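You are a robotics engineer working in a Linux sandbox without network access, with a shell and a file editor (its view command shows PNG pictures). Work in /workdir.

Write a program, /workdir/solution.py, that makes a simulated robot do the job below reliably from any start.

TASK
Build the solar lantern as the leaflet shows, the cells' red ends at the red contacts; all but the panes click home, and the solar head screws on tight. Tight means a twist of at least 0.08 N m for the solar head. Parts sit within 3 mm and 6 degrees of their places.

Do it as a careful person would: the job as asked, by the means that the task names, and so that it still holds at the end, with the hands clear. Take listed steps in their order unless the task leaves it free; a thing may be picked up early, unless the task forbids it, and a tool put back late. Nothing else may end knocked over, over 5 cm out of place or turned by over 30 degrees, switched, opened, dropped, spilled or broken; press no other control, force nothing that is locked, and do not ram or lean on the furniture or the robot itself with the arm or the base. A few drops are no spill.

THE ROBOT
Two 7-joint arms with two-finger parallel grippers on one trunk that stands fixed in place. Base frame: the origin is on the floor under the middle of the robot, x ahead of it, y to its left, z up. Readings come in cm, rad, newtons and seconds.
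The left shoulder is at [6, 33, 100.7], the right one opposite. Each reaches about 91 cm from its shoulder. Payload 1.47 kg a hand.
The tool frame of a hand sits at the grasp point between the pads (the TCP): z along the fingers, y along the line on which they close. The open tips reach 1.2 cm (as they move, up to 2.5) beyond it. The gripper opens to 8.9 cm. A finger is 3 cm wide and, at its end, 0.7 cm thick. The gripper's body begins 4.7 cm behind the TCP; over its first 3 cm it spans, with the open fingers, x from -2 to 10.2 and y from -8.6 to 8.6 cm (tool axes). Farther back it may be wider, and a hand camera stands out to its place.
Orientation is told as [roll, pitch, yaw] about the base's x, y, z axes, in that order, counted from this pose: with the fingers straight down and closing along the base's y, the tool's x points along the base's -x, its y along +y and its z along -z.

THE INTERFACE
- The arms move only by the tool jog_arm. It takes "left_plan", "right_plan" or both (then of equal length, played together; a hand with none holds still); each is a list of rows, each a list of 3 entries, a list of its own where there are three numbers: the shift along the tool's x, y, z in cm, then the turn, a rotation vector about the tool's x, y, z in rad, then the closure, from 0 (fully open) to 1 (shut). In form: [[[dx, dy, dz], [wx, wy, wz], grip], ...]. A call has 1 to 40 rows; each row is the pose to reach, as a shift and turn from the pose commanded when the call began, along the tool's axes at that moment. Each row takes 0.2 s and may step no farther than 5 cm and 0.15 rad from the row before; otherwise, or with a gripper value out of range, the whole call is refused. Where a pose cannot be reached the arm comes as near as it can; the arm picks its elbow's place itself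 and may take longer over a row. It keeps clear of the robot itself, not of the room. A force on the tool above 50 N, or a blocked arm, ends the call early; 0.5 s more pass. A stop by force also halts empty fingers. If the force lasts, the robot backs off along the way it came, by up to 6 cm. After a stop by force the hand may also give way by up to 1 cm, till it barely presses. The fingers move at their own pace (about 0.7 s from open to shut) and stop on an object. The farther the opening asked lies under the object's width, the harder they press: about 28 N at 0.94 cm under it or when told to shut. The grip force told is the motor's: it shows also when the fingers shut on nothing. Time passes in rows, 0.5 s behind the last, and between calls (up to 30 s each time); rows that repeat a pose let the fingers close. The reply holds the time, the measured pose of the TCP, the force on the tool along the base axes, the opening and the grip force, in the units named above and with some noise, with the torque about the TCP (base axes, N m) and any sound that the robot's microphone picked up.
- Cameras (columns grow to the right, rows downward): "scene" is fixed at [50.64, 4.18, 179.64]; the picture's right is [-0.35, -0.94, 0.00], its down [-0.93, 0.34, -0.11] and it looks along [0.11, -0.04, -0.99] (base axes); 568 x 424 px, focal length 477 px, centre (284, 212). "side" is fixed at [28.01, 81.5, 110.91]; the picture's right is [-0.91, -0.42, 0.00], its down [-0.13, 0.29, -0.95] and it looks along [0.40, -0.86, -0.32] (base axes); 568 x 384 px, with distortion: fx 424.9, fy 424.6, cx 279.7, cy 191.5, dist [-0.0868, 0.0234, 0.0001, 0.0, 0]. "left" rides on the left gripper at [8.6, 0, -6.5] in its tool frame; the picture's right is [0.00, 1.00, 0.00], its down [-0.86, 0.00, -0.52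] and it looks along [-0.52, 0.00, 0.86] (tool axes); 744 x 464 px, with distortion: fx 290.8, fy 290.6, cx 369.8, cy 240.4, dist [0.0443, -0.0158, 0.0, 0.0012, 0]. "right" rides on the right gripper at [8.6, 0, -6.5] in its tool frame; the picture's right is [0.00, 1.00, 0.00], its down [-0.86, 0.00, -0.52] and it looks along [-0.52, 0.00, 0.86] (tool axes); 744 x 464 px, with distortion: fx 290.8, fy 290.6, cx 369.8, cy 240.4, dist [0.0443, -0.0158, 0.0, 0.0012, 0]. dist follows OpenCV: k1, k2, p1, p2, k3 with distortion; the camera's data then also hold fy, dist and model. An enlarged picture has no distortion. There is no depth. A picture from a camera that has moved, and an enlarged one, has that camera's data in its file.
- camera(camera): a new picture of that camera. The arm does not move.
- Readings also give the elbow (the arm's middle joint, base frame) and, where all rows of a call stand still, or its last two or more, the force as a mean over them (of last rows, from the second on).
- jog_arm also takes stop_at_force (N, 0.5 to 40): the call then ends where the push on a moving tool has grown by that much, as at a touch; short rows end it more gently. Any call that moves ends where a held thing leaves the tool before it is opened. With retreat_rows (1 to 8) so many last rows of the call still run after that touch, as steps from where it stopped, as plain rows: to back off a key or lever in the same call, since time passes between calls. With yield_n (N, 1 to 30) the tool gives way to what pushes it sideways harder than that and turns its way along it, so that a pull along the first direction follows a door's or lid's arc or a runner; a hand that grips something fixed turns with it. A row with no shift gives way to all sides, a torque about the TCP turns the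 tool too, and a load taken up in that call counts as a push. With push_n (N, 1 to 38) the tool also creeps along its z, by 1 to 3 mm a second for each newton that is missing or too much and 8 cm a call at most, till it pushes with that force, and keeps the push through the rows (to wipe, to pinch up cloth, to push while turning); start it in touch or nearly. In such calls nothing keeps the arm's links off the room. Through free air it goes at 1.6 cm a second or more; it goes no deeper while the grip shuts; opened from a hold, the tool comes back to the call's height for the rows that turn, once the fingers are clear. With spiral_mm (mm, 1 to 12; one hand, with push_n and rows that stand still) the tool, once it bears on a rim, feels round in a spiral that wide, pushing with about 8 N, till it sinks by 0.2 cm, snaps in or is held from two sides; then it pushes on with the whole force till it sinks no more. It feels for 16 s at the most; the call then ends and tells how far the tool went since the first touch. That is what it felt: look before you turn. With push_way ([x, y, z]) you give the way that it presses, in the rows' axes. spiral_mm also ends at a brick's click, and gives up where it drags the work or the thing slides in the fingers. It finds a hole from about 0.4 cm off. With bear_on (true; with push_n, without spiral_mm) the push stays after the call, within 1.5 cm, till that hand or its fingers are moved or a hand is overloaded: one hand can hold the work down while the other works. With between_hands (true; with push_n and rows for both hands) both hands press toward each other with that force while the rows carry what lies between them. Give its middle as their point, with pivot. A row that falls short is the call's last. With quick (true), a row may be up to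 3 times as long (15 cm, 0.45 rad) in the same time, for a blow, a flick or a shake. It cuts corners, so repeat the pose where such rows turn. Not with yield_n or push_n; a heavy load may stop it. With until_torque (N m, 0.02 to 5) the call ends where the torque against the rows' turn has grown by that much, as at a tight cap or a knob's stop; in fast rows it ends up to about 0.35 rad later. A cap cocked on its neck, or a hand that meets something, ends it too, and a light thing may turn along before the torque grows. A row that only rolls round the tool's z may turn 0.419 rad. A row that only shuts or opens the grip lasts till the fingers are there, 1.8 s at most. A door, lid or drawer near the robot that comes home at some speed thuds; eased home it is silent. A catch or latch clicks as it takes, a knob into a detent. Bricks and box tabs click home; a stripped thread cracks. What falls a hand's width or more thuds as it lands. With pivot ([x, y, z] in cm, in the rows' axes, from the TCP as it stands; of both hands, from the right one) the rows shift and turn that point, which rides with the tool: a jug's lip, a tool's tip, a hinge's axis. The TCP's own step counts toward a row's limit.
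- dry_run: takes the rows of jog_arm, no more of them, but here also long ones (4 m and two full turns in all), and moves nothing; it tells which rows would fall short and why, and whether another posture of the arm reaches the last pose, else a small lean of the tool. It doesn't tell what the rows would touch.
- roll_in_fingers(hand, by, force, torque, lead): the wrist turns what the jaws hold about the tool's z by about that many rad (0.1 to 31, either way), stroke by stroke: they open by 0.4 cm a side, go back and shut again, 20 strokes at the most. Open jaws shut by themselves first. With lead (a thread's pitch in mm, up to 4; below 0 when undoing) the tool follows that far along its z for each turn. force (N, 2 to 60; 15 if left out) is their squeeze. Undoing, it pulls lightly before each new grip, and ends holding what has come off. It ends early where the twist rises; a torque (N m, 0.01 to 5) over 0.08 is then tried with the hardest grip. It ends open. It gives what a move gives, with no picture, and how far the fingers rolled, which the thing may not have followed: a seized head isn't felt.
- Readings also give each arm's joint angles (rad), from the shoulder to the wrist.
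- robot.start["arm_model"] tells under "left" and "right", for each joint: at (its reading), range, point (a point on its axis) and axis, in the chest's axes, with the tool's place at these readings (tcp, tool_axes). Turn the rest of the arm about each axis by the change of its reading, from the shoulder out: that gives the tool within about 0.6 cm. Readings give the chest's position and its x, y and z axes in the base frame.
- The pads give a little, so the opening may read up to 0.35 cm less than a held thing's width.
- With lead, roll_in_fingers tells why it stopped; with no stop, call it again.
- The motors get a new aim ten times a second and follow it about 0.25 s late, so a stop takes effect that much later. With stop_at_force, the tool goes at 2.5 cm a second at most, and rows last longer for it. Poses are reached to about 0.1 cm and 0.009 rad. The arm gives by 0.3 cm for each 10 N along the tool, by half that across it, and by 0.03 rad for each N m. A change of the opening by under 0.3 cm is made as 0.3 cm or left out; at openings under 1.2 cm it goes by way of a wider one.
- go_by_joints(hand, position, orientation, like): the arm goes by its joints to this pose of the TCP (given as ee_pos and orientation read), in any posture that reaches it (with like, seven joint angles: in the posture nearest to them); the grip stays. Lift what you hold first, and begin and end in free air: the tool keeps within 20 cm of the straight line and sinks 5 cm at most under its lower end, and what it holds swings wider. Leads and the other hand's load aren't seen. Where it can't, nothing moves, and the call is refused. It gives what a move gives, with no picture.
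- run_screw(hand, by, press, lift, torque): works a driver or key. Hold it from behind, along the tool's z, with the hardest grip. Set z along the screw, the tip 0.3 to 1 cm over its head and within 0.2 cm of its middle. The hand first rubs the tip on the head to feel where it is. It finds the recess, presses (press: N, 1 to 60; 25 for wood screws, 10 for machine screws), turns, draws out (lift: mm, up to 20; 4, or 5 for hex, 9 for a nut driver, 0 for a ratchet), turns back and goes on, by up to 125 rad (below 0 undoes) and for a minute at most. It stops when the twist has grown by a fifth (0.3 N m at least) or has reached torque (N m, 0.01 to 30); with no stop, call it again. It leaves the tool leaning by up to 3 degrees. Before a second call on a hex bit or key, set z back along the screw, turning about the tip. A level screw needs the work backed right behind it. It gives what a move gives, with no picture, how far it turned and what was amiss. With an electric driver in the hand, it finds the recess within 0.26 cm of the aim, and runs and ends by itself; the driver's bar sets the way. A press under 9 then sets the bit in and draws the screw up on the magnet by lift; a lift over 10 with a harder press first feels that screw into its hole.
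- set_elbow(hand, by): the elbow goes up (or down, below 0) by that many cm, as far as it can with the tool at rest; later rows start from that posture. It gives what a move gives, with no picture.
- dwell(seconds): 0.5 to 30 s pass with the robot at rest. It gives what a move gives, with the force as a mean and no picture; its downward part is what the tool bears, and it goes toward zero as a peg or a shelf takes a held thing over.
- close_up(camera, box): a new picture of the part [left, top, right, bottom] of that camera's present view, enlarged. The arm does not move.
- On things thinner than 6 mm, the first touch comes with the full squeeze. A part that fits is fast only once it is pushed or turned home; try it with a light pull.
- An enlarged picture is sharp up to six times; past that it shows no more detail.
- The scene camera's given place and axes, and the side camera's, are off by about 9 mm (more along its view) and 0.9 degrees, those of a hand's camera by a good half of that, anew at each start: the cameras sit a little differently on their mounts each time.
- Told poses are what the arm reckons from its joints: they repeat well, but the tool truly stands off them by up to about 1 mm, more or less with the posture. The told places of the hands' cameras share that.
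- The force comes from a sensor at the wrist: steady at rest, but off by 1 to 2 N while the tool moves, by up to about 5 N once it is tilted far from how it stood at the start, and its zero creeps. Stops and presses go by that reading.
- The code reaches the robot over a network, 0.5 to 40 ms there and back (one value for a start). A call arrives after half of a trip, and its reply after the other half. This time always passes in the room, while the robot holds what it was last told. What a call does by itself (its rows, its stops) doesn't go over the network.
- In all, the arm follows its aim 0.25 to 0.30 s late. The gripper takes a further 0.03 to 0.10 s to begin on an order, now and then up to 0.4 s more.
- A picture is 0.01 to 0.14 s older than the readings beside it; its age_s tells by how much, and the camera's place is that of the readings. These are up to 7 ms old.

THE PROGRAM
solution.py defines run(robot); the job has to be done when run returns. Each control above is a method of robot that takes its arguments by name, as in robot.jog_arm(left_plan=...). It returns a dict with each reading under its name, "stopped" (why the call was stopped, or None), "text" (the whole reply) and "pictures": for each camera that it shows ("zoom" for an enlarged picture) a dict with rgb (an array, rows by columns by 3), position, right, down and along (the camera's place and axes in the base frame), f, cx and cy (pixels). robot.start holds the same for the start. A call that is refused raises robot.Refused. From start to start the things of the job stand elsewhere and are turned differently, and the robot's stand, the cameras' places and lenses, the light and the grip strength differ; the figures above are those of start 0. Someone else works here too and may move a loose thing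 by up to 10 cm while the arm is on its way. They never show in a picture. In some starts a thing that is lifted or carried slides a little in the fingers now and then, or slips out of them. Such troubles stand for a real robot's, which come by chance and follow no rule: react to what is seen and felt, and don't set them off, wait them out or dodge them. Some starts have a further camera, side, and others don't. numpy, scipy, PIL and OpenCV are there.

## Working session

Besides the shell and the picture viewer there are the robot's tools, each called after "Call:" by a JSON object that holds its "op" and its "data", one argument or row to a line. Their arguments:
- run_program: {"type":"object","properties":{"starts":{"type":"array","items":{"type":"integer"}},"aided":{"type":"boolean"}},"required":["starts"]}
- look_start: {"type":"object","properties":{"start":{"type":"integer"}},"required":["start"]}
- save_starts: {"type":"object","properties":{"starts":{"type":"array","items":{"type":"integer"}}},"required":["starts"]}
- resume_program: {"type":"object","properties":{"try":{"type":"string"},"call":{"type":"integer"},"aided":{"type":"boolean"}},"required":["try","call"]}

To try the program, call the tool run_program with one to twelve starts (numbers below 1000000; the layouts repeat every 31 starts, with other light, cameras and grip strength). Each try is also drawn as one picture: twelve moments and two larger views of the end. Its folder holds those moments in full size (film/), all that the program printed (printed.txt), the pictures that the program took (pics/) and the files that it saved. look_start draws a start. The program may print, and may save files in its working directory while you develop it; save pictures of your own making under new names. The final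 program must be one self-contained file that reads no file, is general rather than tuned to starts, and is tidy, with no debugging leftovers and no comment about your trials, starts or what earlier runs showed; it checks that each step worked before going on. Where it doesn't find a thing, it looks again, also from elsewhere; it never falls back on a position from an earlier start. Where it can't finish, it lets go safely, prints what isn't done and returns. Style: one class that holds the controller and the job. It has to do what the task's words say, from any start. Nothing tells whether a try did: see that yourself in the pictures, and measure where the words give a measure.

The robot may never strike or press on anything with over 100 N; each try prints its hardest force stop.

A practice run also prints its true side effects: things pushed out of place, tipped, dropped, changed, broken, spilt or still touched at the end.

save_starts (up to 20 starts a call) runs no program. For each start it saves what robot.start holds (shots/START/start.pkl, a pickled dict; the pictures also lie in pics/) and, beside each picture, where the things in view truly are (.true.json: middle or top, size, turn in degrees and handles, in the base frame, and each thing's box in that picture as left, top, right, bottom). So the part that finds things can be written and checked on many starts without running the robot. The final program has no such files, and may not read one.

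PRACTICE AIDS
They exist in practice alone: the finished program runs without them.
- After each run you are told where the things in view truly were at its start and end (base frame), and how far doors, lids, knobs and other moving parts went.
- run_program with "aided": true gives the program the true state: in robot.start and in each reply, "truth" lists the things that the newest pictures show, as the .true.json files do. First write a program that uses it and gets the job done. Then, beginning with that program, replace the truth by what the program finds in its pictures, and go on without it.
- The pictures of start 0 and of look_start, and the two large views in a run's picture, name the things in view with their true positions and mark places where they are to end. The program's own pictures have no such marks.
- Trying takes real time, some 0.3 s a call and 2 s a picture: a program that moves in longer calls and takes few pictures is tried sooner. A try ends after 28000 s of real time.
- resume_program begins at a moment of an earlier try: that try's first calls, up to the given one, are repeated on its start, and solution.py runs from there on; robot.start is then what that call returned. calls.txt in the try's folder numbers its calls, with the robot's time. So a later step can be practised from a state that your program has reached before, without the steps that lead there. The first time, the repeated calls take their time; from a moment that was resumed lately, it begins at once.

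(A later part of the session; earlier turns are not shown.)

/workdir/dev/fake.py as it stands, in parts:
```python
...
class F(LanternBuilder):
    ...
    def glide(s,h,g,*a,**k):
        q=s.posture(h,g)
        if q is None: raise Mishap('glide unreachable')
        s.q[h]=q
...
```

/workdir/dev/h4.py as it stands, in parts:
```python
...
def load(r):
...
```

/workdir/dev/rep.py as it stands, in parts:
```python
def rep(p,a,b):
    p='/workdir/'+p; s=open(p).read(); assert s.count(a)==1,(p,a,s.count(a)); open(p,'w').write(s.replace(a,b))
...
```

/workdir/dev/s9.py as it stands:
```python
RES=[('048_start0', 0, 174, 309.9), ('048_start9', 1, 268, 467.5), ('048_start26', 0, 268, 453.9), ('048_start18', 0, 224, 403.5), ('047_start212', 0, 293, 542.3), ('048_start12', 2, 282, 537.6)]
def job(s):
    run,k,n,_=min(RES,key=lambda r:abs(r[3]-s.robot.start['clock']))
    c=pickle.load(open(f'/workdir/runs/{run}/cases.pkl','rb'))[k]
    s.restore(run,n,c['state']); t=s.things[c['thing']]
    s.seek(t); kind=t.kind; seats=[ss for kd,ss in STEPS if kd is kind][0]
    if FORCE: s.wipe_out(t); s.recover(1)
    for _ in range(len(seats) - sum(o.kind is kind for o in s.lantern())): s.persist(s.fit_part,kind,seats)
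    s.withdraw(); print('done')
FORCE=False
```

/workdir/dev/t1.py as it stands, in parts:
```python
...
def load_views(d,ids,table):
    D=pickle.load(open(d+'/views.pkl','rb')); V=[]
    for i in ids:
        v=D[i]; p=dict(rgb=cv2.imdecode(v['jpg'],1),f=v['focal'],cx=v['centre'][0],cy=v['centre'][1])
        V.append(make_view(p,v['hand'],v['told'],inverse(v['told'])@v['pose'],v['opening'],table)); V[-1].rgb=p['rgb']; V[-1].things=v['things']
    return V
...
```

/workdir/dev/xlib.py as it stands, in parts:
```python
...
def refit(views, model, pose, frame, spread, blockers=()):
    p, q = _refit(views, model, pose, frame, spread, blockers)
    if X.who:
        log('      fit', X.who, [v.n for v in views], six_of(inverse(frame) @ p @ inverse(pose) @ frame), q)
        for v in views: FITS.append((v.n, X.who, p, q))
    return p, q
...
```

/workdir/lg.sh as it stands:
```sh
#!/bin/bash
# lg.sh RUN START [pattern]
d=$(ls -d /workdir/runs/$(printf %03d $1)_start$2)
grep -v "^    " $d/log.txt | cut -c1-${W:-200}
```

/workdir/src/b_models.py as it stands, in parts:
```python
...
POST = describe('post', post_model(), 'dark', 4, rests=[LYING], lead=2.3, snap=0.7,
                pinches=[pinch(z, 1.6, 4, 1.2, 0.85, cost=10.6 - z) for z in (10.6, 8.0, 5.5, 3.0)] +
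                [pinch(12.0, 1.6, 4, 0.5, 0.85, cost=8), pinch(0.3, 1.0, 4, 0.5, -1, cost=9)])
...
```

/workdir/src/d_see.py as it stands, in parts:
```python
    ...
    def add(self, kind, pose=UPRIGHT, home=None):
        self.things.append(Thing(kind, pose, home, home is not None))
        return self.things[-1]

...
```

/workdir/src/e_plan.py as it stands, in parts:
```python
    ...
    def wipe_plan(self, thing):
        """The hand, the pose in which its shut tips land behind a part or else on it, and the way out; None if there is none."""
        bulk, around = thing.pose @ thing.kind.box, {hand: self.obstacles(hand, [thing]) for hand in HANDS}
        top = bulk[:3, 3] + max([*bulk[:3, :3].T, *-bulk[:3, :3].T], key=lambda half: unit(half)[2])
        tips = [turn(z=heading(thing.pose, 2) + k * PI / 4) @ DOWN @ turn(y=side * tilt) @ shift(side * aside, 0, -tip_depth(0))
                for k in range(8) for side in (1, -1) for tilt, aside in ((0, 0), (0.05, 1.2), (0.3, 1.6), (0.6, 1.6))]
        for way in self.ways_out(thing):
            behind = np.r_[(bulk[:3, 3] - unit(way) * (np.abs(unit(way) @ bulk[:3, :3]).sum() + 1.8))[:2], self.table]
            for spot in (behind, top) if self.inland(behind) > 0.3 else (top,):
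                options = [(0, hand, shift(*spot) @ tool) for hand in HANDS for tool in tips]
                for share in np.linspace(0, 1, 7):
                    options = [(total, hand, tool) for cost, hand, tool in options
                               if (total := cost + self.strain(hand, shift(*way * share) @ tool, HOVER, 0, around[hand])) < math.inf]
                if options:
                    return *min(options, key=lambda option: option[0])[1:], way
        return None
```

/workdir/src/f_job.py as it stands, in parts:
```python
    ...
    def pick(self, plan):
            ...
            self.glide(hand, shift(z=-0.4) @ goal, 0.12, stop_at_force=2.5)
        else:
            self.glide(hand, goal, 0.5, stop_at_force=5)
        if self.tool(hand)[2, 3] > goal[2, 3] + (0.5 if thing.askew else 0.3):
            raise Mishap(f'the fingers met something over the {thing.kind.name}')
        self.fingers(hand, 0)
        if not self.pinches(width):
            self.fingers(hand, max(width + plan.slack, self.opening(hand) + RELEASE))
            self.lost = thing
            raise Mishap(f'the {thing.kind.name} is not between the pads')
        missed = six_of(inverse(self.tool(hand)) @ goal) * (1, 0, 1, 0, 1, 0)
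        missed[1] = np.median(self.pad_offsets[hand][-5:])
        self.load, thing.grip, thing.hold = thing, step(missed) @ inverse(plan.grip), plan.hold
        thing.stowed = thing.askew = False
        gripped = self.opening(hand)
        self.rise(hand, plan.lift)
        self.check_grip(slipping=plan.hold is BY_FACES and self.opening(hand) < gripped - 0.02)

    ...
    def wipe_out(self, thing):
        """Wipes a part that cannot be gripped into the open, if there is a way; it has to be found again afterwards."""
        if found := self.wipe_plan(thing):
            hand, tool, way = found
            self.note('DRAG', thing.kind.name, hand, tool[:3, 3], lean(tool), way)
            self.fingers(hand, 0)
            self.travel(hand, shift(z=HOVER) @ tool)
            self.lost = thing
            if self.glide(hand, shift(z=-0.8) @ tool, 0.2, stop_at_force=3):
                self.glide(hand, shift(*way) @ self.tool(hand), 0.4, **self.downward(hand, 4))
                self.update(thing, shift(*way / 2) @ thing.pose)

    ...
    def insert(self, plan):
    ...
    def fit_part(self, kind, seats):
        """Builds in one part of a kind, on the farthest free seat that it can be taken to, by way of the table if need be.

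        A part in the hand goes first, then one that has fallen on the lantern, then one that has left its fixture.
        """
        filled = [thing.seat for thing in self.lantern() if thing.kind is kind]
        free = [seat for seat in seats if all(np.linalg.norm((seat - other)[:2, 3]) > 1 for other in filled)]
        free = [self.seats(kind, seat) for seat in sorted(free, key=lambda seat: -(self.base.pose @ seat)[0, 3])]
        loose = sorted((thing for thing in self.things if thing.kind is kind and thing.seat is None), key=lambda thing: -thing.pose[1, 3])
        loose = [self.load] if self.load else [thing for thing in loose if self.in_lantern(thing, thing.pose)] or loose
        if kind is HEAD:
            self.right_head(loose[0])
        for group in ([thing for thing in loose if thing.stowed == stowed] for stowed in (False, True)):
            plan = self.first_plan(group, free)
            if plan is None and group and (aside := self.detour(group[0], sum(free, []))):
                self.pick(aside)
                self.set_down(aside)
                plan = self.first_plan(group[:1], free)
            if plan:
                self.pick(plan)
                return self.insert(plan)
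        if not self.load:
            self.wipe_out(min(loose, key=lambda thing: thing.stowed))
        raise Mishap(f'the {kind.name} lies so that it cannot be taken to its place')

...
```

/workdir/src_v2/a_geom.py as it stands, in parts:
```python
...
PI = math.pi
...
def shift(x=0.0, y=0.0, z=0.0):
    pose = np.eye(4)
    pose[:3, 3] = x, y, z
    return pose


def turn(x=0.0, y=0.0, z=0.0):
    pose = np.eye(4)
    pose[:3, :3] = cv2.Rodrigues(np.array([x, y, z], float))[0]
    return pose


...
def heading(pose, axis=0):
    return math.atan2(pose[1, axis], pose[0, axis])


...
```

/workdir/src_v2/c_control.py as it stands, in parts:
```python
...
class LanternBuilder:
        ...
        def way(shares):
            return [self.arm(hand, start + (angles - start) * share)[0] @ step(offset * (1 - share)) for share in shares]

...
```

Call:
{"op": "resume_program", "data": {
  "try": "048_start12",
  "call": 282,
  "aided": true
}}

```text
start 12: the program ran to its end; ended at 749 s after 100 calls; force stops 0; side effects: none; picture: runs/054_start12/film.png
truly, at the start (base frame, cm): lantern base middle [52.2, -9.3, 75.8], turned -12.0 degrees; lantern pane middle [49.8, -24.1, 79.6], turned 10.0 degrees; lantern pane middle [50.6, -28.4, 79.6], turned 10.0 degrees; lantern pane middle [51.4, -32.8, 79.6], turned 10.0 degrees; lantern pane middle [52.2, -37.1, 79.6], turned 10.0 degrees; rechargeable cell middle [35.2, 15.2, 75.2], turned -101.0 degrees; rechargeable cell middle [39.3, 14.3, 75.2], turned -101.0 degrees; battery cover middle [36.3, -0.2, 74.9], turned -2.0 degrees; electric candle middle [55.7, 5.4, 75.7], turned -51.0 degrees; corner post middle [36.1, -22.2, 80.6], turned -90.0 degrees; corner post middle [36.2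, -27.0, 80.6], turned -90.0 degrees; corner post middle [36.2, -31.8, 80.6], turned -90.0 degrees; corner post middle [36.2, -36.6, 80.6], turned -90.0 degrees; lantern roof middle [61.4, 20.0, 77.0], turned -78.0 degrees; solar head middle [38.2, 27.1, 75.1], turned -74.0 degrees; post holder middle [36.2, -29.4, 75.1], turned -90.0 degrees
truly, at the end (base frame, cm): lantern base middle [52.2, -9.2, 75.8], turned -12.0 degrees; lantern pane middle [54.8, -23.0, 76.5], turned -109.0 degrees; lantern pane middle [56.6, -10.2, 82.7], turned 78.0 degrees; lantern pane middle [53.2, -4.6, 82.7], turned -12.0 degrees; lantern pane middle [51.1, -13.7, 82.7], turned -12.0 degrees; rechargeable cell middle [52.5, -7.6, 76.3], turned -12.0 degrees; rechargeable cell middle [51.8, -10.8, 76.3], turned -12.0 degrees; battery cover middle [52.2, -9.2, 78.2], turned -12.0 degrees; electric candle middle [52.2, -9.2, 81.1], turned 99.0 degrees; corner post middle [57.6, -5.6, 82.1], turned -12.0 degrees; corner post middle [55.7, -14.6, 82.1], turned -102.0 degrees; corner post middle [48.6, -3.7, 82.1], turned -12.0 degrees; corner post middle [46.7, -12.7, 82.1], turned -103.0 degrees; lantern roof middle [61.4, 20.0, 77.0], turned -78.0 degrees; solar head middle [38.2, 27.1, 75.1], turned -74.0 degrees; pane holder middle [51.0, -30.4, 75.2], turned -80.0 degrees
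EXC Mishap('the pane lies so that it cannot be taken to its place')
```

```bash
cd /workdir && for r in "52 0" "53 26" "54 12"; do set -- $r; echo "== $r"; ./lg.sh $1 $2 | grep -v "align\|touch\|placed" | head -24; done
```

```text
== 52 0
  seek candle [61.17  9.5  75.76]
  seek found [55.37  7.5  75.67] [ 0.99  0.14 -0.  ]  ('electric candle', array([55.4,  7.5, 75.7]))
STEP 180 fit_part candle
  DRAG candle left [49.92  7.81 76.5 ] 0.05 [15.84  2.26  0.  ]
  MISHAP 352.4 the candle lies so that it cannot be taken to its place
  seek candle [59.77  8.13 75.67]
  seek found [67.51  5.06 75.66] [ 0.59 -0.81 -0.  ]  ('electric candle', array([67.5,  5.1, 75.7]))
PICK candle left call 194 [65.42  7.92 75.66] -> [63.51 10.49 75.67] cost 33.58
PICK candle left call 212 [63.73 10.63 75.71] -> [58.28 -1.09 77.6 ] cost 8.93
  press 20 [56.22 -1.52 81.42] heard: snap
== 53 26
  seek post [ 51.91 -31.72  74.01]
  seek found [ 55.71 -38.31  77.06] [-0.98 -0.05 -0.19]  ('corner post', array([ 56.5, -38.3,  77.2]))
STEP 274 fit_part post
  MISHAP 464.6 the post lies so that it cannot be taken to its place
  MISHAP 464.6 the post lies so that it cannot be taken to its place
  MISHAP 496.9 the post lies so that it cannot be taken to its place
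  MISHAP 515.3 the post lies so that it cannot be taken to its place
  MISHAP 537.3 the post lies so that it cannot be taken to its place
  MISHAP 558.0 the post lies so that it cannot be taken to its place
  MISHAP 577.0 the post lies so that it cannot be taken to its place
  MISHAP 599.5 the post lies so that it cannot be taken to its place
Traceback (most recent call last):
  File "solution.py", line 1910, in run
  File "solution.py", line 1920, in job
  File "solution.py", line 1894, in persist
  File "solution.py", line 1805, in persist
  File "solution.py", line 1784, in fit_part
<run_path>.Mishap: the post lies so that it cannot be taken to its place

== 54 12
  seek pane [ 53.57 -25.8   74.  ]
  seek found [ 51.56 -26.44  76.58] [-0.18  0.98  0.05]  ('lantern pane', array([ 51.6, -26.4,  76.8]))
STEP 288 fit_part pane
PICK pane right call 288 [ 52.49 -31.44  76.32] -> [53.14 -4.63 77.64] cost 20.97
STEP 310 fit_part pane
PICK pane right call 310 [ 52.32 -36.85  74.43] -> [ 51.26 -13.63  77.66] cost 0.81
STEP 330 fit_part pane
  MISHAP 651.6 the pane lies so that it cannot be taken to its place
  MISHAP 659.2 the pane lies so that it cannot be taken to its place
  MISHAP 676.6 the pane lies so that it cannot be taken to its place
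  MISHAP 690.9 the pane lies so that it cannot be taken to its place
  MISHAP 706.1 the pane lies so that it cannot be taken to its place
  MISHAP 719.9 the pane lies so that it cannot be taken to its place
  MISHAP 734.6 the pane lies so that it cannot be taken to its place
  MISHAP 749.1 the pane lies so that it cannot be taken to its place
Traceback (most recent call last):
  File "solution.py", line 1910, in run
  File "solution.py", line 1920, in job
  File "solution.py", line 1894, in persist
  File "solution.py", line 1805, in persist
  File "solution.py", line 1784, in fit_part
<run_path>.Mishap: the pane lies so that it cannot be taken to its place
```

```bash
cd /workdir && python3 - <<'E'
import sys; sys.path.insert(0,'dev')
from rep import *
rep('src/e_plan.py','options = [(0, hand, shift(*spot) @ tool) for','options = [(0, hand, shift(*spot) @ shift(z=0.4) @ tool) for')
rep('src/e_plan.py','the pose in which its shut tips land behind a part or else on it, and','the pose from which its shut tips land behind a part or else on it, and')
rep('src/f_job.py','''            self.lost = thing
            if self.glide(hand, shift(z=-0.8) @ tool, 0.2, stop_at_force=3):''','''            if self.glide(hand, shift(z=-1.2) @ tool, 0.2, stop_at_force=3):''')
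rep('src/f_job.py','''        """Wipes a part that cannot be gripped into the open, if there is a way; it has to be found again afterwards."""''','''        """Wipes a part that cannot be gripped into the open, if there is a way."""''')
rep('src/f_job.py','''        if not self.load:
            self.wipe_out(min(loose, key=lambda thing: thing.stowed))
''','''        if not self.load and (strays := [thing for thing in loose if not thing.stowed]):
            self.lost = strays[0]
            self.wipe_out(strays[0])
''')
E
./mk.sh dev/s9.py; sed -n '/def wipe_out/,/^$/p' src/f_job.py
```

```text
    def wipe_out(self, thing):
        """Wipes a part that cannot be gripped into the open, if there is a way."""
        if found := self.wipe_plan(thing):
            hand, tool, way = found
            self.note('DRAG', thing.kind.name, hand, tool[:3, 3], lean(tool), way)
            self.fingers(hand, 0)
            self.travel(hand, shift(z=HOVER) @ tool)
            if self.glide(hand, shift(z=-1.2) @ tool, 0.2, stop_at_force=3):
                self.glide(hand, shift(*way) @ self.tool(hand), 0.4, **self.downward(hand, 4))
                self.update(thing, shift(*way / 2) @ thing.pose)
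```

Call:
{"op": "resume_program", "data": {
  "try": "048_start26",
  "call": 268,
  "aided": true
}}

```text
start 26: the program ran to its end; ended at 1120 s after 382 calls; force stops 1, the hardest at 50 N; side effects: ln post3 is still touched; picture: runs/055_start26/film.png
truly, at the start (base frame, cm): lantern base middle [64.1, -4.1, 75.8], turned -96.0 degrees; lantern pane middle [60.0, -26.3, 79.6], turned 2.0 degrees; lantern pane middle [60.2, -30.7, 79.6], turned 2.0 degrees; lantern pane middle [60.3, -35.1, 79.6], turned 2.0 degrees; lantern pane middle [60.5, -39.5, 79.6], turned 2.0 degrees; rechargeable cell middle [47.1, 10.1, 75.2], turned -72.0 degrees; rechargeable cell middle [51.1, 11.4, 75.2], turned -72.0 degrees; battery cover middle [48.6, -9.6, 74.9], turned 107.0 degrees; electric candle middle [68.3, -19.9, 75.7], turned 0.0 degrees; corner post middle [48.1, -29.0, 80.6], turned -96.0 degrees; corner post middle [47.6, -33.8, 80.6], turned -96.0 degrees; corner post middle [47.2, -38.6, 80.6], turned -96.0 degrees; corner post middle [46.7, -43.4, 80.6], turned -96.0 degrees; lantern roof middle [69.1, 14.4, 77.0], turned -87.0 degrees; solar head middle [52.2, 25.4, 75.1], turned 44.0 degrees; cell rest middle [49.1, 10.7, 74.4], turned -72.0 degrees
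truly, at the end (base frame, cm): lantern base middle [58.1, -3.8, 75.8], turned 180.0 degrees; lantern pane middle [60.0, -26.3, 79.6], turned 2.0 degrees; lantern pane middle [60.2, -30.7, 79.6], turned 2.0 degrees; lantern pane middle [60.4, -34.6, 79.6], turned 2.0 degrees; lantern pane middle [60.5, -39.6, 79.6], turned 2.0 degrees; battery cover middle [58.1, -3.8, 78.2], turned 90.0 degrees; electric candle middle [58.1, -3.8, 81.1], turned 117.0 degrees; corner post middle [62.7, 0.8, 82.1], turned -90.0 degrees; corner post middle [62.7, -8.4, 82.1], turned -90.0 degrees; corner post middle [53.5, 0.8, 82.1], turned -90.0 degrees; corner post middle [45.8, -8.4, 98.8], turned -95.0 degrees; lantern roof middle [69.1, 14.4, 77.0], turned -87.0 degrees; solar head middle [52.2, 25.4, 75.1], turned 44.0 degrees; cell rest middle [49.1, 10.7, 74.4], turned -73.0 degrees; post holder middle [47.3, -36.2, 75.1], turned -96.0 degrees; pane holder middle [60.2, -32.7, 75.2], turned -88.0 degrees
EXC Mishap('the post does not go in')
```

Call:
{"op": "resume_program", "data": {
  "try": "048_start12",
  "call": 282,
  "aided": true
}}

```text
start 12: the program ran to its end; ended at 1555 s after 451 calls; force stops 0; side effects: none; picture: runs/056_start12/film.png
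truly, at the start (base frame, cm): lantern base middle [52.2, -9.3, 75.8], turned -12.0 degrees; lantern pane middle [49.8, -24.1, 79.6], turned 10.0 degrees; lantern pane middle [50.6, -28.4, 79.6], turned 10.0 degrees; lantern pane middle [51.4, -32.8, 79.6], turned 10.0 degrees; lantern pane middle [52.2, -37.1, 79.6], turned 10.0 degrees; rechargeable cell middle [35.2, 15.2, 75.2], turned -101.0 degrees; rechargeable cell middle [39.3, 14.3, 75.2], turned -101.0 degrees; battery cover middle [36.3, -0.2, 74.9], turned -2.0 degrees; electric candle middle [55.7, 5.4, 75.7], turned -51.0 degrees; corner post middle [36.1, -22.2, 80.6], turned -90.0 degrees; corner post middle [36.2, -27.0, 80.6], turned -90.0 degrees; corner post middle [36.2, -31.8, 80.6], turned -90.0 degrees; corner post middle [36.2, -36.6, 80.6], turned -90.0 degrees; lantern roof middle [61.4, 20.0, 77.0], turned -78.0 degrees; solar head middle [38.2, 27.1, 75.1], turned -74.0 degrees; post holder middle [36.2, -29.4, 75.1], turned -90.0 degrees
truly, at the end (base frame, cm): lantern base middle [52.2, -9.2, 75.8], turned -12.0 degrees; lantern pane middle [47.7, -8.2, 82.7], turned 78.0 degrees; lantern pane middle [56.7, -10.2, 82.7], turned 78.0 degrees; lantern pane middle [51.2, -13.7, 82.7], turned -12.0 degrees; lantern pane middle [53.1, -4.6, 82.7], turned -12.0 degrees; battery cover middle [52.2, -9.2, 78.2], turned -12.0 degrees; electric candle middle [52.2, -9.2, 81.1], turned 99.0 degrees; corner post middle [57.6, -5.6, 82.1], turned -12.0 degrees; corner post middle [55.7, -14.6, 82.1], turned -102.0 degrees; corner post middle [48.6, -3.7, 82.1], turned -12.0 degrees; corner post middle [46.7, -12.7, 82.1], turned -102.0 degrees; lantern roof middle [61.4, 20.0, 77.0],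 turned -78.0 degrees; solar head middle [38.2, 27.1, 75.1], turned -74.0 degrees; leaflet middle [81.5, 3.3, 87.3], turned -86.0 degrees; cell rest middle [37.3, 14.8, 74.4], turned -101.0 degrees
EXC Mishap('the pane lies so that it cannot be taken to its place')
```

Call:
{"op": "resume_program", "data": {
  "try": "048_start18",
  "call": 224,
  "aided": true
}}

```text
start 18: the program ran to its end; ended at 730 s after 119 calls; force stops 0; side effects: none; picture: runs/057_start18/film.png
truly, at the start (base frame, cm): lantern base middle [75.6, -1.6, 75.8], turned -131.0 degrees; lantern pane middle [67.6, -18.5, 79.6], turned 8.0 degrees; lantern pane middle [68.2, -22.9, 79.6], turned 8.0 degrees; lantern pane middle [68.8, -27.2, 79.6], turned 8.0 degrees; lantern pane middle [69.4, -31.6, 79.6], turned 8.0 degrees; rechargeable cell middle [61.5, 17.8, 75.2], turned -69.0 degrees; rechargeable cell middle [65.4, 19.3, 75.2], turned -69.0 degrees; battery cover middle [56.7, -5.0, 74.9], turned -65.0 degrees; electric candle middle [69.3, -42.0, 75.7], turned -69.0 degrees; corner post middle [55.0, -22.5, 80.6], turned -84.0 degrees; corner post middle [55.5, -27.2, 80.6], turned -84.0 degrees; corner post middle [56.0, -32.0, 80.6], turned -84.0 degrees; corner post middle [56.6, -36.8, 80.6], turned -84.0 degrees; lantern roof middle [79.2, 17.0, 77.0], turned -159.0 degrees; solar head middle [58.4, 30.0, 75.1], turned 158.0 degrees; post holder middle [55.8, -29.6, 75.1], turned -84.0 degrees
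truly, at the end (base frame, cm): lantern base middle [59.0, -5.0, 75.8], turned -179.0 degrees; lantern pane middle [67.7, -18.6, 79.6], turned 8.0 degrees; lantern pane middle [68.2, -22.9, 79.6], turned 8.0 degrees; lantern pane middle [68.8, -27.3, 79.6], turned 8.0 degrees; lantern pane middle [69.4, -31.6, 79.6], turned 8.0 degrees; rechargeable cell middle [59.0, -3.4, 76.3], turned -179.0 degrees; rechargeable cell middle [59.0, -6.6, 76.3], turned -179.0 degrees; battery cover middle [59.0, -5.0, 78.2], turned 1.0 degrees; electric candle middle [59.0, -5.0, 81.1], turned -124.0 degrees; corner post middle [63.7, -9.5, 82.1], turned -89.0 degrees; corner post middle [60.6, -17.7, 74.8], turned -18.0 degrees; corner post middle [63.5, -0.3, 82.1], turned -89.0 degrees; corner post middle [54.5, -9.7, 82.1], turned -89.0 degrees; lantern roof middle [79.2, 17.0, 77.0], turned -159.0 degrees; solar head middle [58.4, 30.0, 75.1], turned 158.0 degrees; pane holder middle [68.5, -24.9, 75.2], turned -82.0 degrees
EXC Mishap('the post lies so that it cannot be taken to its place')
```

```bash
cd /workdir && for r in "55 26" "56 12" "57 18"; do set -- $r; echo "== $r"; ./lg.sh $1 $2 | grep -v "align\|touch\|placed\|File" | head -30; done
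```

```text
== 55 26
  seek post [ 51.91 -31.72  74.01]
  seek found [ 56.43 -38.37  77.13] [1.   0.02 0.01]  ('corner post', array([ 56.5, -38.3,  77.2]))
STEP 274 fit_part post
PICK post right call 274 [ 50.39 -38.47  77.09] -> [ 41.95 -18.    74.8 ] cost 35.66
  MISHAP 485.0 the post is not between the pads
  seek post [ 50.57 -38.43  77.22]
  seek found [ 56.52 -38.24  77.26] [-1.    0.01 -0.01]  ('corner post', array([ 56.5, -38.3,  77.2]))
PICK post right call 291 [ 62.57 -38.3   77.29] -> [ 53.28 -22.28  74.8 ] cost 34.86
  MISHAP 520.2 there is no clear way for the arm
PICK post right call 313 [ 64.01 -38.48  84.3 ] -> [ 53.28 -22.28  74.8 ] cost 25.89
PICK post right call 321 [ 53.28 -22.27  74.83] -> [53.23 -8.53 76.  ] cost 8.53
  press 20 [ 53.38 -10.83  87.4 ] 
  press 30 [ 53.43 -10.61  86.92] 
  press 36 [ 53.68 -10.57  86.51] 
  press 20 [ 53.34 -10.9   86.49] 
  press 30 [ 53.57 -10.95  86.22] 
  press 36 [ 53.75 -10.86  85.77] 
  press 20 [ 53.39 -10.96  85.81] 
  press 30 [ 53.5  -10.99  85.78] 
  press 36 [ 53.76 -10.88  85.44] 
  press 20 [ 53.49 -11.01  85.41] 
  press 30 [ 53.55 -11.01  85.38] 
  press 36 [ 53.68 -11.03  84.84] 
  MISHAP 644.9 the post does not go in
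PICK post right call 388 [53.14 -8.61 79.76] -> [53.25 -8.49 76.14] cost 5.23
  press 20 [ 53.44 -10.97  84.82] 
  press 30 [ 53.5  -10.95  84.8 ] 
  press 36 [ 53.64 -10.88  84.46] 
  press 20 [ 53.51 -11.07  84.4 ] 
  press 30 [ 53.53 -11.06  84.37] 
== 56 12
  seek pane [ 53.57 -25.8   74.  ]
  seek found [ 51.57 -26.42  76.62] [-0.18  0.98  0.05]  ('lantern pane', array([ 51.6, -26.4,  76.8]))
STEP 288 fit_part pane
PICK pane right call 288 [ 52.51 -31.43  76.38] -> [53.14 -4.63 77.64] cost 21.08
  MISHAP 568.1 the pane is not between the pads
  seek pane [ 52.58 -31.57  76.65]
  seek found [ 62.13 -25.01  74.96] [-0.18  0.98  0.01]  ('lantern pane', array([ 62.1, -25.1,  75.1]))
PICK pane right call 304 [ 52.32 -36.85  74.43] -> [53.14 -4.63 77.64] cost 0.91
STEP 325 fit_part pane
  MISHAP 630.6 the pane lies so that it cannot be taken to its place
  seek pane [ 50.02 -21.44  76.32]
  seek found [ 57.   -22.67  75.8 ] [-0.94  0.19  0.28]  ('lantern pane', array([ 57. , -22.7,  76. ]))
PICK pane right call 334 [ 63.06 -30.03  74.92] -> [ 51.38 -13.72  87.85] cost 21.42
  MISHAP 671.6 the pane is not between the pads
  seek pane [ 62.98 -29.94  75.15]
  seek found [ 64.74 -21.21  74.16] [ 0.98  0.18 -0.  ]  ('lantern pane', array([ 64.7, -21.2,  74.4]))
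PICK pane right call 350 [ 59.72 -22.12  74.16] -> [ 63.9  -32.    74.14] cost 67.39
PICK pane right call 367 [ 63.86 -32.02  74.36] -> [ 51.38 -13.72  87.85] cost 20.48
  MISHAP 729.8 the pane is not between the pads
  seek pane [ 63.84 -32.    74.35]
  seek found [ 69.68 -34.45  74.09] [1.   0.06 0.  ]  ('lantern pane', array([ 69.7, -34.4,  74.1]))
PICK pane right call 384 [ 61.8  -23.65  74.37] -> [ 51.38 -13.72  87.85] cost 21.8
  MISHAP 755.8 the pane is not where it was
  seek pane [ 61.8  -23.65  74.37]
  seek found [ 64.7  -24.39  74.09] [ 0.17 -0.99  0.  ]  ('lantern pane', array([ 64.7, -24.4,  74.1]))
PICK pane right call 396 [ 63.83 -19.36  74.09] -> [ 51.38 -13.72  87.85] cost 20.84
STEP 418 fit_part pane
PICK pane right call 418 [ 64.59 -34.76  74.09] -> [47.83 -8.27 87.87] cost 20.53
  MISHAP 889.8 the pane is not in its seat
  seek pane [47.83 -8.27 87.87]
== 57 18
  seek post [60.66 -4.52 73.96]
  seek found [ 60.14 -14.89  76.86] [-0.37 -0.82 -0.43]  ('corner post', array([ 60.2, -14.5,  76.7]))
STEP 230 fit_part post
  DRAG post right [ 59.13 -14.81  80.5 ] 0.05 [ 1.43 -3.74  0.  ]
  MISHAP 439.0 the post lies so that it cannot be taken to its place
  seek post [ 63.08 -11.78  79.49]
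  seek found [ 61.25 -15.35  76.6 ] [0.16 0.91 0.39]  ('corner post', array([ 61.2, -15.6,  76.5]))
  DRAG post right [ 60.13 -15.47  80.26] 0.05 [-0.68 -3.94  0.  ]
  MISHAP 475.2 the post lies so that it cannot be taken to its place
  seek post [ 59.95 -22.82  74.26]
  seek found [ 60.62 -17.63  74.76] [ 0.33  0.94 -0.  ]  ('corner post', array([ 60.6, -17.7,  74.8]))
PICK post right call 257 [ 56.1  -31.95  74.57] -> [63.55 -0.32 76.03] cost 0.88
  press 20 [63.73 -0.33 88.02] heard: snap
STEP 277 fit_part post
PICK post right call 277 [ 56.6  -36.72  74.57] -> [54.51 -9.6  76.01] cost 0.71
  press 20 [54.68 -9.59 87.98] heard: snap
STEP 299 fit_part post
  MISHAP 570.8 the post lies so that it cannot be taken to its place
  seek post [ 58.62 -23.35  74.77]
  seek found [ 60.64 -17.67  74.85] [ 0.31  0.95 -0.  ]  ('corner post', array([ 60.6, -17.7,  74.8]))
  MISHAP 588.0 the post lies so that it cannot be taken to its place
  seek post [ 58.74 -23.41  74.87]
  seek found [ 60.61 -17.65  74.76] [ 0.33  0.94 -0.  ]  ('corner post', array([ 60.6, -17.7,  74.8]))
  MISHAP 610.0 the post lies so that it cannot be taken to its place
  seek post [ 58.61 -23.36  74.76]
  seek found [ 60.6  -17.68  74.76] [ 0.33  0.95 -0.  ]  ('corner post', array([ 60.6, -17.7,  74.8]))
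  MISHAP 632.3 the post lies so that it cannot be taken to its place
  seek post [ 58.62 -23.4   74.76]
  seek found [ 60.61 -17.66  74.78] [ 0.33  0.95 -0.  ]  ('corner post', array([ 60.6, -17.7,  74.8]))
  MISHAP 655.9 the post lies so that it cannot be taken to its place
```

```bash
cd /workdir && grep -v "cand \| any " runs/056_start12/log.txt | awk '/^PICK pane right call 288/,/MISHAP/' | cut -c1-170; grep -v "cand \| any " runs/056_start12/log.txt | awk '/^PICK pane right call 367/,/MISHAP/' | cut -c1-170;  awk '/^PICK pane right call 418/,/STEP/' runs/056_start12/log.txt | cut -c1-170 | head -75; ./lg.sh 56 12 | tail -22
```

```text
PICK pane right call 288 [ 52.51 -31.43  76.38] -> [53.14 -4.63 77.64] cost 21.08
    289 558s jog_ r [ 58.75 -24.99 100.73] F [-0.1 -0.1  0.3] w 8.89 g 0.1 j3 -0.02  
    290 560s go_b r [ 50.73 -22.38  82.79] F [-0.4  0.2  0.2] w 8.89 g 0.0 j3 -0.01  
    291 561s jog_ r [ 50.85 -22.44  82.12] F [-0.2 -0.3  0. ] w 8.89 g 0.1 j3 -0.01 {'stop_at_force': 8} 
      fit pane [3] [-0.15 -0.03  0.25  0.    0.    0.  ] 0.8
    293 563s jog_ r [ 50.9  -22.53  81.61] F [-0.1  0.   0.4] w 8.89 g 0.0 j3 -0.01  
    294 565s jog_ r [ 50.8  -22.56  78.33] F [-0.6  0.   0.3] w 8.89 g 0.1 j3 -0.01 {'stop_at_force': 5} 
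    295 566s jog_ r [ 51.31 -22.46  79.4 ] F [ 0.7 -0.1  3.4] w 0.0 g 16.4 j3 -0.01  ['stopped in row 2 (right hand): the held thing left the tool; the commanded pose is 
    296 568s jog_ r [ 51.29 -22.48  79.4 ] F [-0.3 -0.2  0.3] w 8.89 g 0.0 j3 -0.01  
  MISHAP 568.1 the pane is not between the pads
PICK pane right call 367 [ 63.86 -32.02  74.36] -> [ 51.38 -13.72  87.85] cost 20.48
    368 719s jog_ r [ 68.68 -31.97  79.81] F [-0.2 -0.1  0.6] w 8.89 g 0.0 j3 -0.06  
    369 720s jog_ r [ 68.66 -32.08  82.72] F [-0.5 -0.1  0. ] w 8.89 g 0.1 j3 -0.06  
    370 721s go_b r [ 64.85 -32.02  82.85] F [-0.4  0.2  0.2] w 8.89 g 0.1 j3 -0.01  
    371 723s jog_ r [ 64.83 -32.03  79.6 ] F [-0.3 -0.1 -0.2] w 8.89 g 0.1 j3 -0.0 {'stop_at_force': 8} 
      fit pane [24] [-0.03  0.   -0.01  0.   -0.   -0.  ] 0.72
    373 724s jog_ r [ 64.9  -32.03  78.83] F [-0.4 -0.2  0.5] w 8.89 g 0.0 j3 -0.0  
    374 727s jog_ r [ 64.84 -32.01  75.71] F [-0.1 -0.3  0.3] w 8.89 g 0.0 j3 -0.0 {'stop_at_force': 5} 
    375 728s jog_ r [ 65.27 -31.82  76.78] F [-0.4  0.1  2.4] w 2.95 g 3.0 j3 -0.02  ['stopped in row 1 (right hand): the held thing left the tool; the commanded pose is 
    376 730s jog_ r [ 65.33 -31.79  76.72] F [-0.6 -0.3  0.1] w 8.89 g 0.0 j3 -0.02  
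  MISHAP 729.8 the pane is not between the pads
PICK pane right call 418 [ 64.59 -34.76  74.09] -> [47.83 -8.27 87.87] cost 20.53
    419 823s jog_ r [ 50.94 -15.18 103.62] F [-1.1  0.5  0.3] w 8.89 g 0.1 j3 0.04  
    420 827s go_b l [ 36.98  45.   112.97] F [ 0.  -0.4  0.3] w 2.23 g 0.1 j3 0.0  
    421 831s go_b r [ 56.93 -34.47  90.25] F [-0.4  0.   0.5] w 8.89 g 0.1 j3 0.02  
    422 837s jog_ r [ 65.63 -34.69  79.35] F [-0.5 -0.2  0.4] w 8.89 g 0.1 j3 0.01 {'stop_at_force': 8} 
      fit pane [39] [ 0.12  0.04  0.09  0.   -0.   -0.  ] 0.79
    424 838s jog_ r [ 65.69 -34.69  78.83] F [-0.4 -0.1  0.3] w 8.89 g 0.0 j3 0.01  
    425 840s jog_ r [ 65.69 -34.63  75.43] F [-0.2  0.   0.1] w 8.89 g 0.1 j3 0.01 {'stop_at_force': 5} 
    426 842s jog_ r [ 65.71 -34.62  75.48] F [-0.8 -0.1  3.1] w 8.24 g 27.5 j3 0.01  
    427 843s jog_ r [ 65.68 -34.63  79.38] F [-0.6 -0.1 -0.2] w 8.24 g 27.6 j3 0.01  
    428 847s jog_ r [ 65.67 -34.64  93.01] F [-0.4  0.3 -0.2] w 8.24 g 27.2 j3 0.01  
    429 851s jog_ r [ 54.58 -25.57  94.4 ] F [-0.5  0.3 -0.2] w 8.24 g 27.1 j3 0.13  
    430 854s jog_ r [ 46.47  -7.95 102.28] F [-0.6  0.3 -0.1] w 8.24 g 27.0 j3 0.38  
    431 856s jog_ r [ 46.57  -8.03 100.01] F [-1.1  0.2 -0.6] w 8.24 g 27.7 j3 0.39 {'stop_at_force': 8} 
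    433 859s go_b l [ 33.33  -0.85 122.83] F [ 0.3 -0.1 -0.1] w 2.23 g 0.0 j3 0.01  
      fit base [41] [-0.07 -0.15 -0.06 -0.    0.   -0.  ] 0.28
      fit pane [40] [ 0.11 -0.01 -0.01  0.   -0.   -0.01] 0.9
      fit pane [40] [ 0.11 -0.01 -0.02  0.   -0.   -0.  ] 0.9
      fit pane [40] [-0.16 -0.02 -1.38 -0.   -0.11 -0.01] 0.56
  align pane [ 0.04 -0.01  0.14 -0.    0.    0.  ]
    435 864s jog_ r [46.61 -7.9  96.85] F [-0.5  2.2  0.7] w 8.24 g 27.1 j3 0.39 {'stop_at_force': 4} ['stopped in row 14 (right hand): touch']
  touch pane [0.04 0.09 9.88]
    436 866s jog_ r [ 46.62  -8.02 100.16] F [-0.7  0.6 -0.3] w 8.24 g 27.6 j3 0.39  
      fit base [43] [-0.01 -0.14 -0.02 -0.01 -0.    0.  ] 0.25
      fit pane [42] [-0.03  0.   -0.   -0.   -0.    0.  ] 0.89
      fit pane [42] [-0.03  0.   -0.   -0.   -0.    0.  ] 0.89
      fit pane [42] [-0.45 -0.   -1.1   0.   -0.17 -0.  ] 0.51
  align pane [ 0.02 -0.06 -0.01 -0.    0.    0.  ]
    439 872s jog_ r [46.53 -7.9  96.64] F [-2.4  0.4  0.7] w 8.24 g 28.0 j3 0.4 {'stop_at_force': 4} ['stopped in row 15 (right hand): touch']
  touch pane [-0.04  0.09  9.7 ]
    440 873s jog_ r [ 46.66  -7.99 100.15] F [-0.3  0.6 -0.5] w 8.24 g 27.3 j3 0.39  
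      fit base [45] [-0.04 -0.14 -0.02 -0.    0.   -0.  ] 0.27
      fit pane [44] [-0. -0. -0. -0. -0.  0.] 0.89
      fit pane [44] [-0. -0. -0. -0. -0.  0.] 0.89
      fit pane [44] [-0.28 -0.01 -1.38  0.   -0.11 -0.  ] 0.54
  align pane [-0.02 -0.24 -0.01 -0.    0.    0.  ]
    443 876s jog_ r [ 46.4   -7.96 100.12] F [-0.6  0.4 -0.8] w 8.24 g 28.3 j3 0.39  
      fit base [47] [-0.01 -0.12 -0.04 -0.    0.    0.  ] 0.27
      fit pane [46] [ 0.  0. -0. -0. -0.  0.] 0.88
      fit pane [46] [ 0.  0. -0. -0. -0.  0.] 0.88
      fit pane [46] [-0.28 -0.01 -1.38  0.   -0.11 -0.  ] 0.55
  align pane [-0.    0.02  0.03 -0.    0.   -0.  ]
    446 886s jog_ r [46.45 -7.96 90.75] F [-0.5  0.5 -0.3] w 8.24 g 27.9 j3 0.39 {'stop_at_force': 4} 
  touch pane [ 0.03 -0.    3.81]
    447 887s jog_ r [46.45 -7.97 90.75] F [-0.4  0.5  0.1] w 8.89 g 0.0 j3 0.39  
    448 890s jog_ r [ 46.38  -8.06 103.47] F [-0.9  0.2 -0.1] w 8.89 g 0.1 j3 0.39  
      fit base [48] [ 0.  0. -0.  0. -0. -0.] 0.0
      fit base [49] [ 0.15 -0.16 -0.35 -0.   -0.    0.  ] 0.28
      fit pane [48] [-0. -0.  0. -0. -0.  0.] 0.0
  placed pane False
  MISHAP 889.8 the pane is not in its seat
  seek pane [47.83 -8.27 87.87]
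    451 895s go_b l [ 36.99  45.07 112.98] F [ 0.1 -0.2 -0.1] w 2.23 g 0.0 j3 -0.01  
    452 898s go_b r [ 48.71 -13.39 100.71] F [-0.6 -0.1  0.2] w 8.89 g 0.1 j3 0.1  
    453 900s jog_ r [ 48.7  -13.4  100.71] F [-0.5  0.   0.2] w 8.89 g 0.1 j3 0.1  
    455 904s go_b r [ 43.76  -5.08 100.74] F [-0.2  0.2  0.4] w 8.89 g 0.1 j3 0.19  
    457 907s go_b r [ 52.3   -5.57 100.72] F [-0.5  0.2  0.3] w 8.89 g 0.0 j3 0.09  
      fit pane rack [52] [-0.11  0.25  0.02  0.   -0.    0.01] 0.99
      cand pane [ 53.91 -16.35  74.14] 0.2 0.27
      cand pane [ 38.85 -22.34  74.14] 0.16 0.23
      cand pane [ 48.   -15.17  74.14] 0.15 0.21
      cand pane [35.97 -9.12 74.14] 0.12 0.19
      any pane flat [ 48.92 -15.32  74.14] [-0.98  0.2   0.  ] 0.17 0.02
      any pane flat [ 43.94 -22.3   74.13] [1.   0.01 0.  ] 0.19 0.21
      any pane askew [ 34.87 -26.24  74.6 ] [ 0.99  0.01 -0.13] 0.39 0.29
      any pane askew [46.63 -8.72 82.26] [0.24 0.16 0.96] 0.58 0.31
      any pane askew [45.68 -9.63 83.43] [0.48 0.35 0.8 ] 0.44 0.31
      any pane askew [47.27 -9.98 82.27] [0.08 0.43 0.9 ] 0.51 0.19
      any pane askew [45.33 -9.41 83.1 ] [0.52 0.22 0.83] 0.39 0.28
      any pane askew [ 45.87 -10.32  84.14] [0.47 0.51 0.72] 0.45 0.26
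      any pane askew [47.5  -8.29 82.03] [0.02 0.01 1.  ] 0.63 0.22
      any pane askew [ 47.22 -12.94  85.66] [-0.04  0.97 -0.22] 0.33 0.3
      any pane stowed [ 52.27 -36.79  79.52] [0.   0.02 1.  ] 0.04 -0.0
      any pane stowed [ 51.56 -32.8   79.7 ] [ 0.03 -0.06  1.  ] 0.15 0.0
      any pane stowed [ 50.65 -28.39  79.7 ] [0.   0.02 1.  ] 0.13 0.0
  seek pane [44.87 -5.2  87.7 ]
  MISHAP 1125.5 the pane is not to be seen
  seek pane [44.87 -5.2  87.7 ]
  seek found [106.54  32.06  84.18] [-0.89 -0.37  0.27]  ('leaflet', array([81.5,  3.3, 87.3]))
  MISHAP 1245.7 the pane lies so that it cannot be taken to its place
  seek pane [111.07  33.96  82.81]
  seek found [47.69 -8.13 82.61] [-0.02  0.   -1.  ]  ('lantern pane', array([47.7, -8.2, 82.7]))
  DRAG pane right [47.77 -8.13 90.58] 0.0 [-7.94  1.    0.  ]
  MISHAP 1311.6 the pane lies so that it cannot be taken to its place
  seek pane [43.8  -7.64 87.71]
  MISHAP 1442.5 the pane is not to be seen
  seek pane [43.8  -7.64 87.71]
  seek found [107.29  19.8   86.3 ] [-0.96 -0.13  0.27]  ('leaflet', array([81.5,  3.3, 87.3]))
  MISHAP 1555.4 the pane lies so that it cannot be taken to its place
Traceback (most recent call last):
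  File "solution.py", line 1910, in run
  File "solution.py", line 1920, in job
  File "solution.py", line 1894, in persist
  File "solution.py", line 1805, in persist
  File "solution.py", line 1784, in fit_part
<run_path>.Mishap: the pane lies so that it cannot be taken to its place
```

```bash
cd /workdir && grep -h "on its seat" runs/*/log.txt | awk '{print $2, $(NF-1), $NF}' | sort -k2 -n -r | head -24 | tr '\n' ';'; echo; grep -c "on its seat" runs/*/log.txt | grep -v ":0" | wc -l; grep "on its seat" runs/056_start12/log.txt; echo; grep -h "any .* stowed" runs/*/log.txt | awk '{print $2, $(NF-1), $NF}' | sort -k2 -n -r | head -40 | tr '\n' ';'
```

```text
post 0.96 0.0;post 0.96 0.0;post 0.96 0.0;post 0.96 0.0;post 0.96 0.0;post 0.95 0.0;pane 0.93 -0.0;pane 0.92 -0.0;post 0.88 0.0;pane 0.84 -0.0;pane 0.82 -0.0;pane 0.81 0.09;pane 0.8 0.05;pane 0.8 0.0;pane 0.79 0.0;pane 0.79 0.0;pane 0.78 0.16;pane 0.77 0.05;pane 0.77 0.05;pane 0.77 -0.01;pane 0.76 0.15;pane 0.76 -0.0;pane 0.75 0.17;pane 0.75 0.14;
38
      any pane on its seat [53.15 -4.62 82.7 ] [0.02 0.   1.  ] 0.17 -0.0
      any pane on its seat [53.46 -4.81 81.46] [0. 0. 1.] 0.24 0.0
      any pane on its seat [ 56.68 -10.12  82.73] [0.01 0.   1.  ] 0.75 0.01
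      any pane on its seat [53.07 -4.51 82.63] [ 0.01 -0.    1.  ] 0.62 -0.0
      any pane on its seat [53.16 -4.64 82.69] [-0. -0.  1.] 0.8 0.0
      any pane on its seat [ 56.66 -10.13  82.73] [0.01 0.   1.  ] 0.77 -0.01
      any pane on its seat [47.75 -8.2  82.59] [-0.01  0.   -1.  ] 0.78 0.16
      any pane on its seat [47.76 -8.24 82.85] [-0.01  0.   -1.  ] 0.72 0.05
      any pane on its seat [47.66 -8.1  82.6 ] [ 0. -0. -1.] 0.75 0.17
      any pane on its seat [47.68 -8.15 82.27] [-0.01  0.01 -1.  ] 0.74 0.05
      any pane on its seat [47.82 -8.25 82.77] [-0.  0. -1.] 0.0 0.0
      any pane on its seat [47.82 -8.25 82.77] [-0.  0. -1.] 0.0 0.0
      any pane on its seat [47.76 -8.2  82.88] [-0.02  0.01 -1.  ] 0.74 0.05
      any pane on its seat [47.82 -8.25 82.77] [-0.  0. -1.] 0.0 0.0
      any pane on its seat [47.69 -8.15 82.81] [-0.03  0.   -1.  ] 0.73 0.06
      any pane on its seat [47.82 -8.25 82.77] [-0.  0. -1.] 0.0 0.0
      any pane on its seat [47.82 -8.25 82.77] [-0.  0. -1.] 0.0 0.0
      any pane on its seat [47.69 -8.13 82.61] [-0.02  0.   -1.  ] 0.81 0.09
      any pane on its seat [47.71 -8.2  82.59] [-0.01 -0.   -1.  ] 0.77 0.05
      any pane on its seat [47.91 -8.49 83.17] [-0.01  0.01 -1.  ] 0.77 0.05
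      any pane on its seat [47.82 -8.25 82.77] [-0.  0. -1.] 0.0 0.0
      any pane on its seat [47.82 -8.25 82.77] [-0.  0. -1.] 0.0 0.0
      any pane on its seat [47.72 -8.18 82.61] [-0.01  0.   -1.  ] 0.8 0.05
      any pane on its seat [47.82 -8.25 82.77] [-0.  0. -1.] 0.0 0.0
      any pane on its seat [47.82 -8.25 82.77] [-0.  0. -1.] 0.0 0.0

pane 0.88 0.21;pane 0.86 0.32;pane 0.84 0.13;pane 0.82 0.16;pane 0.81 0.29;pane 0.8 0.27;pane 0.8 0.24;pane 0.77 0.13;pane 0.73 0.32;pane 0.71 0.14;pane 0.67 0.14;post 0.65 0.0;post 0.64 0.0;pane 0.61 0.18;post 0.59 -0.0;pane 0.59 0.09;post 0.57 0.0;post 0.56 -0.0;post 0.53 -0.0;post 0.52 0.44;post 0.52 0.13;post 0.48 0.19;post 0.48 0.13;pane 0.48 -0.0;post 0.47 0.19;post 0.47 0.18;post 0.47 0.14;post 0.46 0.17;post 0.46 0.04;post 0.43 0.07;post 0.41 0.07;pane 0.41 0.02;pane 0.41 -0.01;post 0.4 0.0;post 0.39 0.02;post 0.39 0.0;pane 0.39 0.01;pane 0.38 0.02;post 0.36 0.01;post 0.36 0.0;
```

```bash
cd /workdir && cat > dev/s10.py <<'E'
import sys; sys.argv=['x']
exec(open('/workdir/dev/cs.py').read().split("def overlay")[0])
import re
for d in sorted(glob.glob('/workdir/runs/0[345]*')):
    try: FT=pickle.load(open(d+'/fits.pkl','rb'))
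    except Exception: continue
    seen=set(); out=[]
    for n,who,p,q in FT:
        if who=='post' and abs(p[2,2])<0.9 and n not in seen and q>0.4:
            seen.add(n); v=load_views(d,[n],74.)[0]
            if v.focal<350: continue
            fr=shift(*(p@POST.box)[:3,3])@turn(z=heading(p,2)); sp=[.5,.5,.1,.03,.03,.1]
            a=refit([v],POST.model,p,fr,sp)[1]; b=refit([v],POST.model,p@shift(z=12.1)@turn(x=PI),fr,sp)[1]
            out.append(f'{n}:{a:.2f}/{b-a:+.2f}')
    if out: print(d[-13:],*out,flush=True)
E
timeout 550 python3 dev/s10.py
```

```text
s/037_start10 52:0.91/-0.21 56:0.93/-0.19 60:0.94/-0.23 64:0.90/-0.19 66:0.94/-0.21 71:0.99/-0.26
s/037_start16 54:0.93/-0.19
ns/048_start0 57:0.96/-0.25
ns/048_start6 53:0.93/-0.27
ns/050_start9 12:0.79/-0.18 13:0.88/-0.29 14:0.94/-0.21 15:0.95/-0.26
s/055_start26 3:0.93/-0.15 7:0.76/+0.17 8:0.82/+0.16 13:0.92/-0.11 14:0.80/-0.09 15:0.67/-0.08 47:0.57/-0.09 48:0.75/-0.10 49:0.76/-0.06
```

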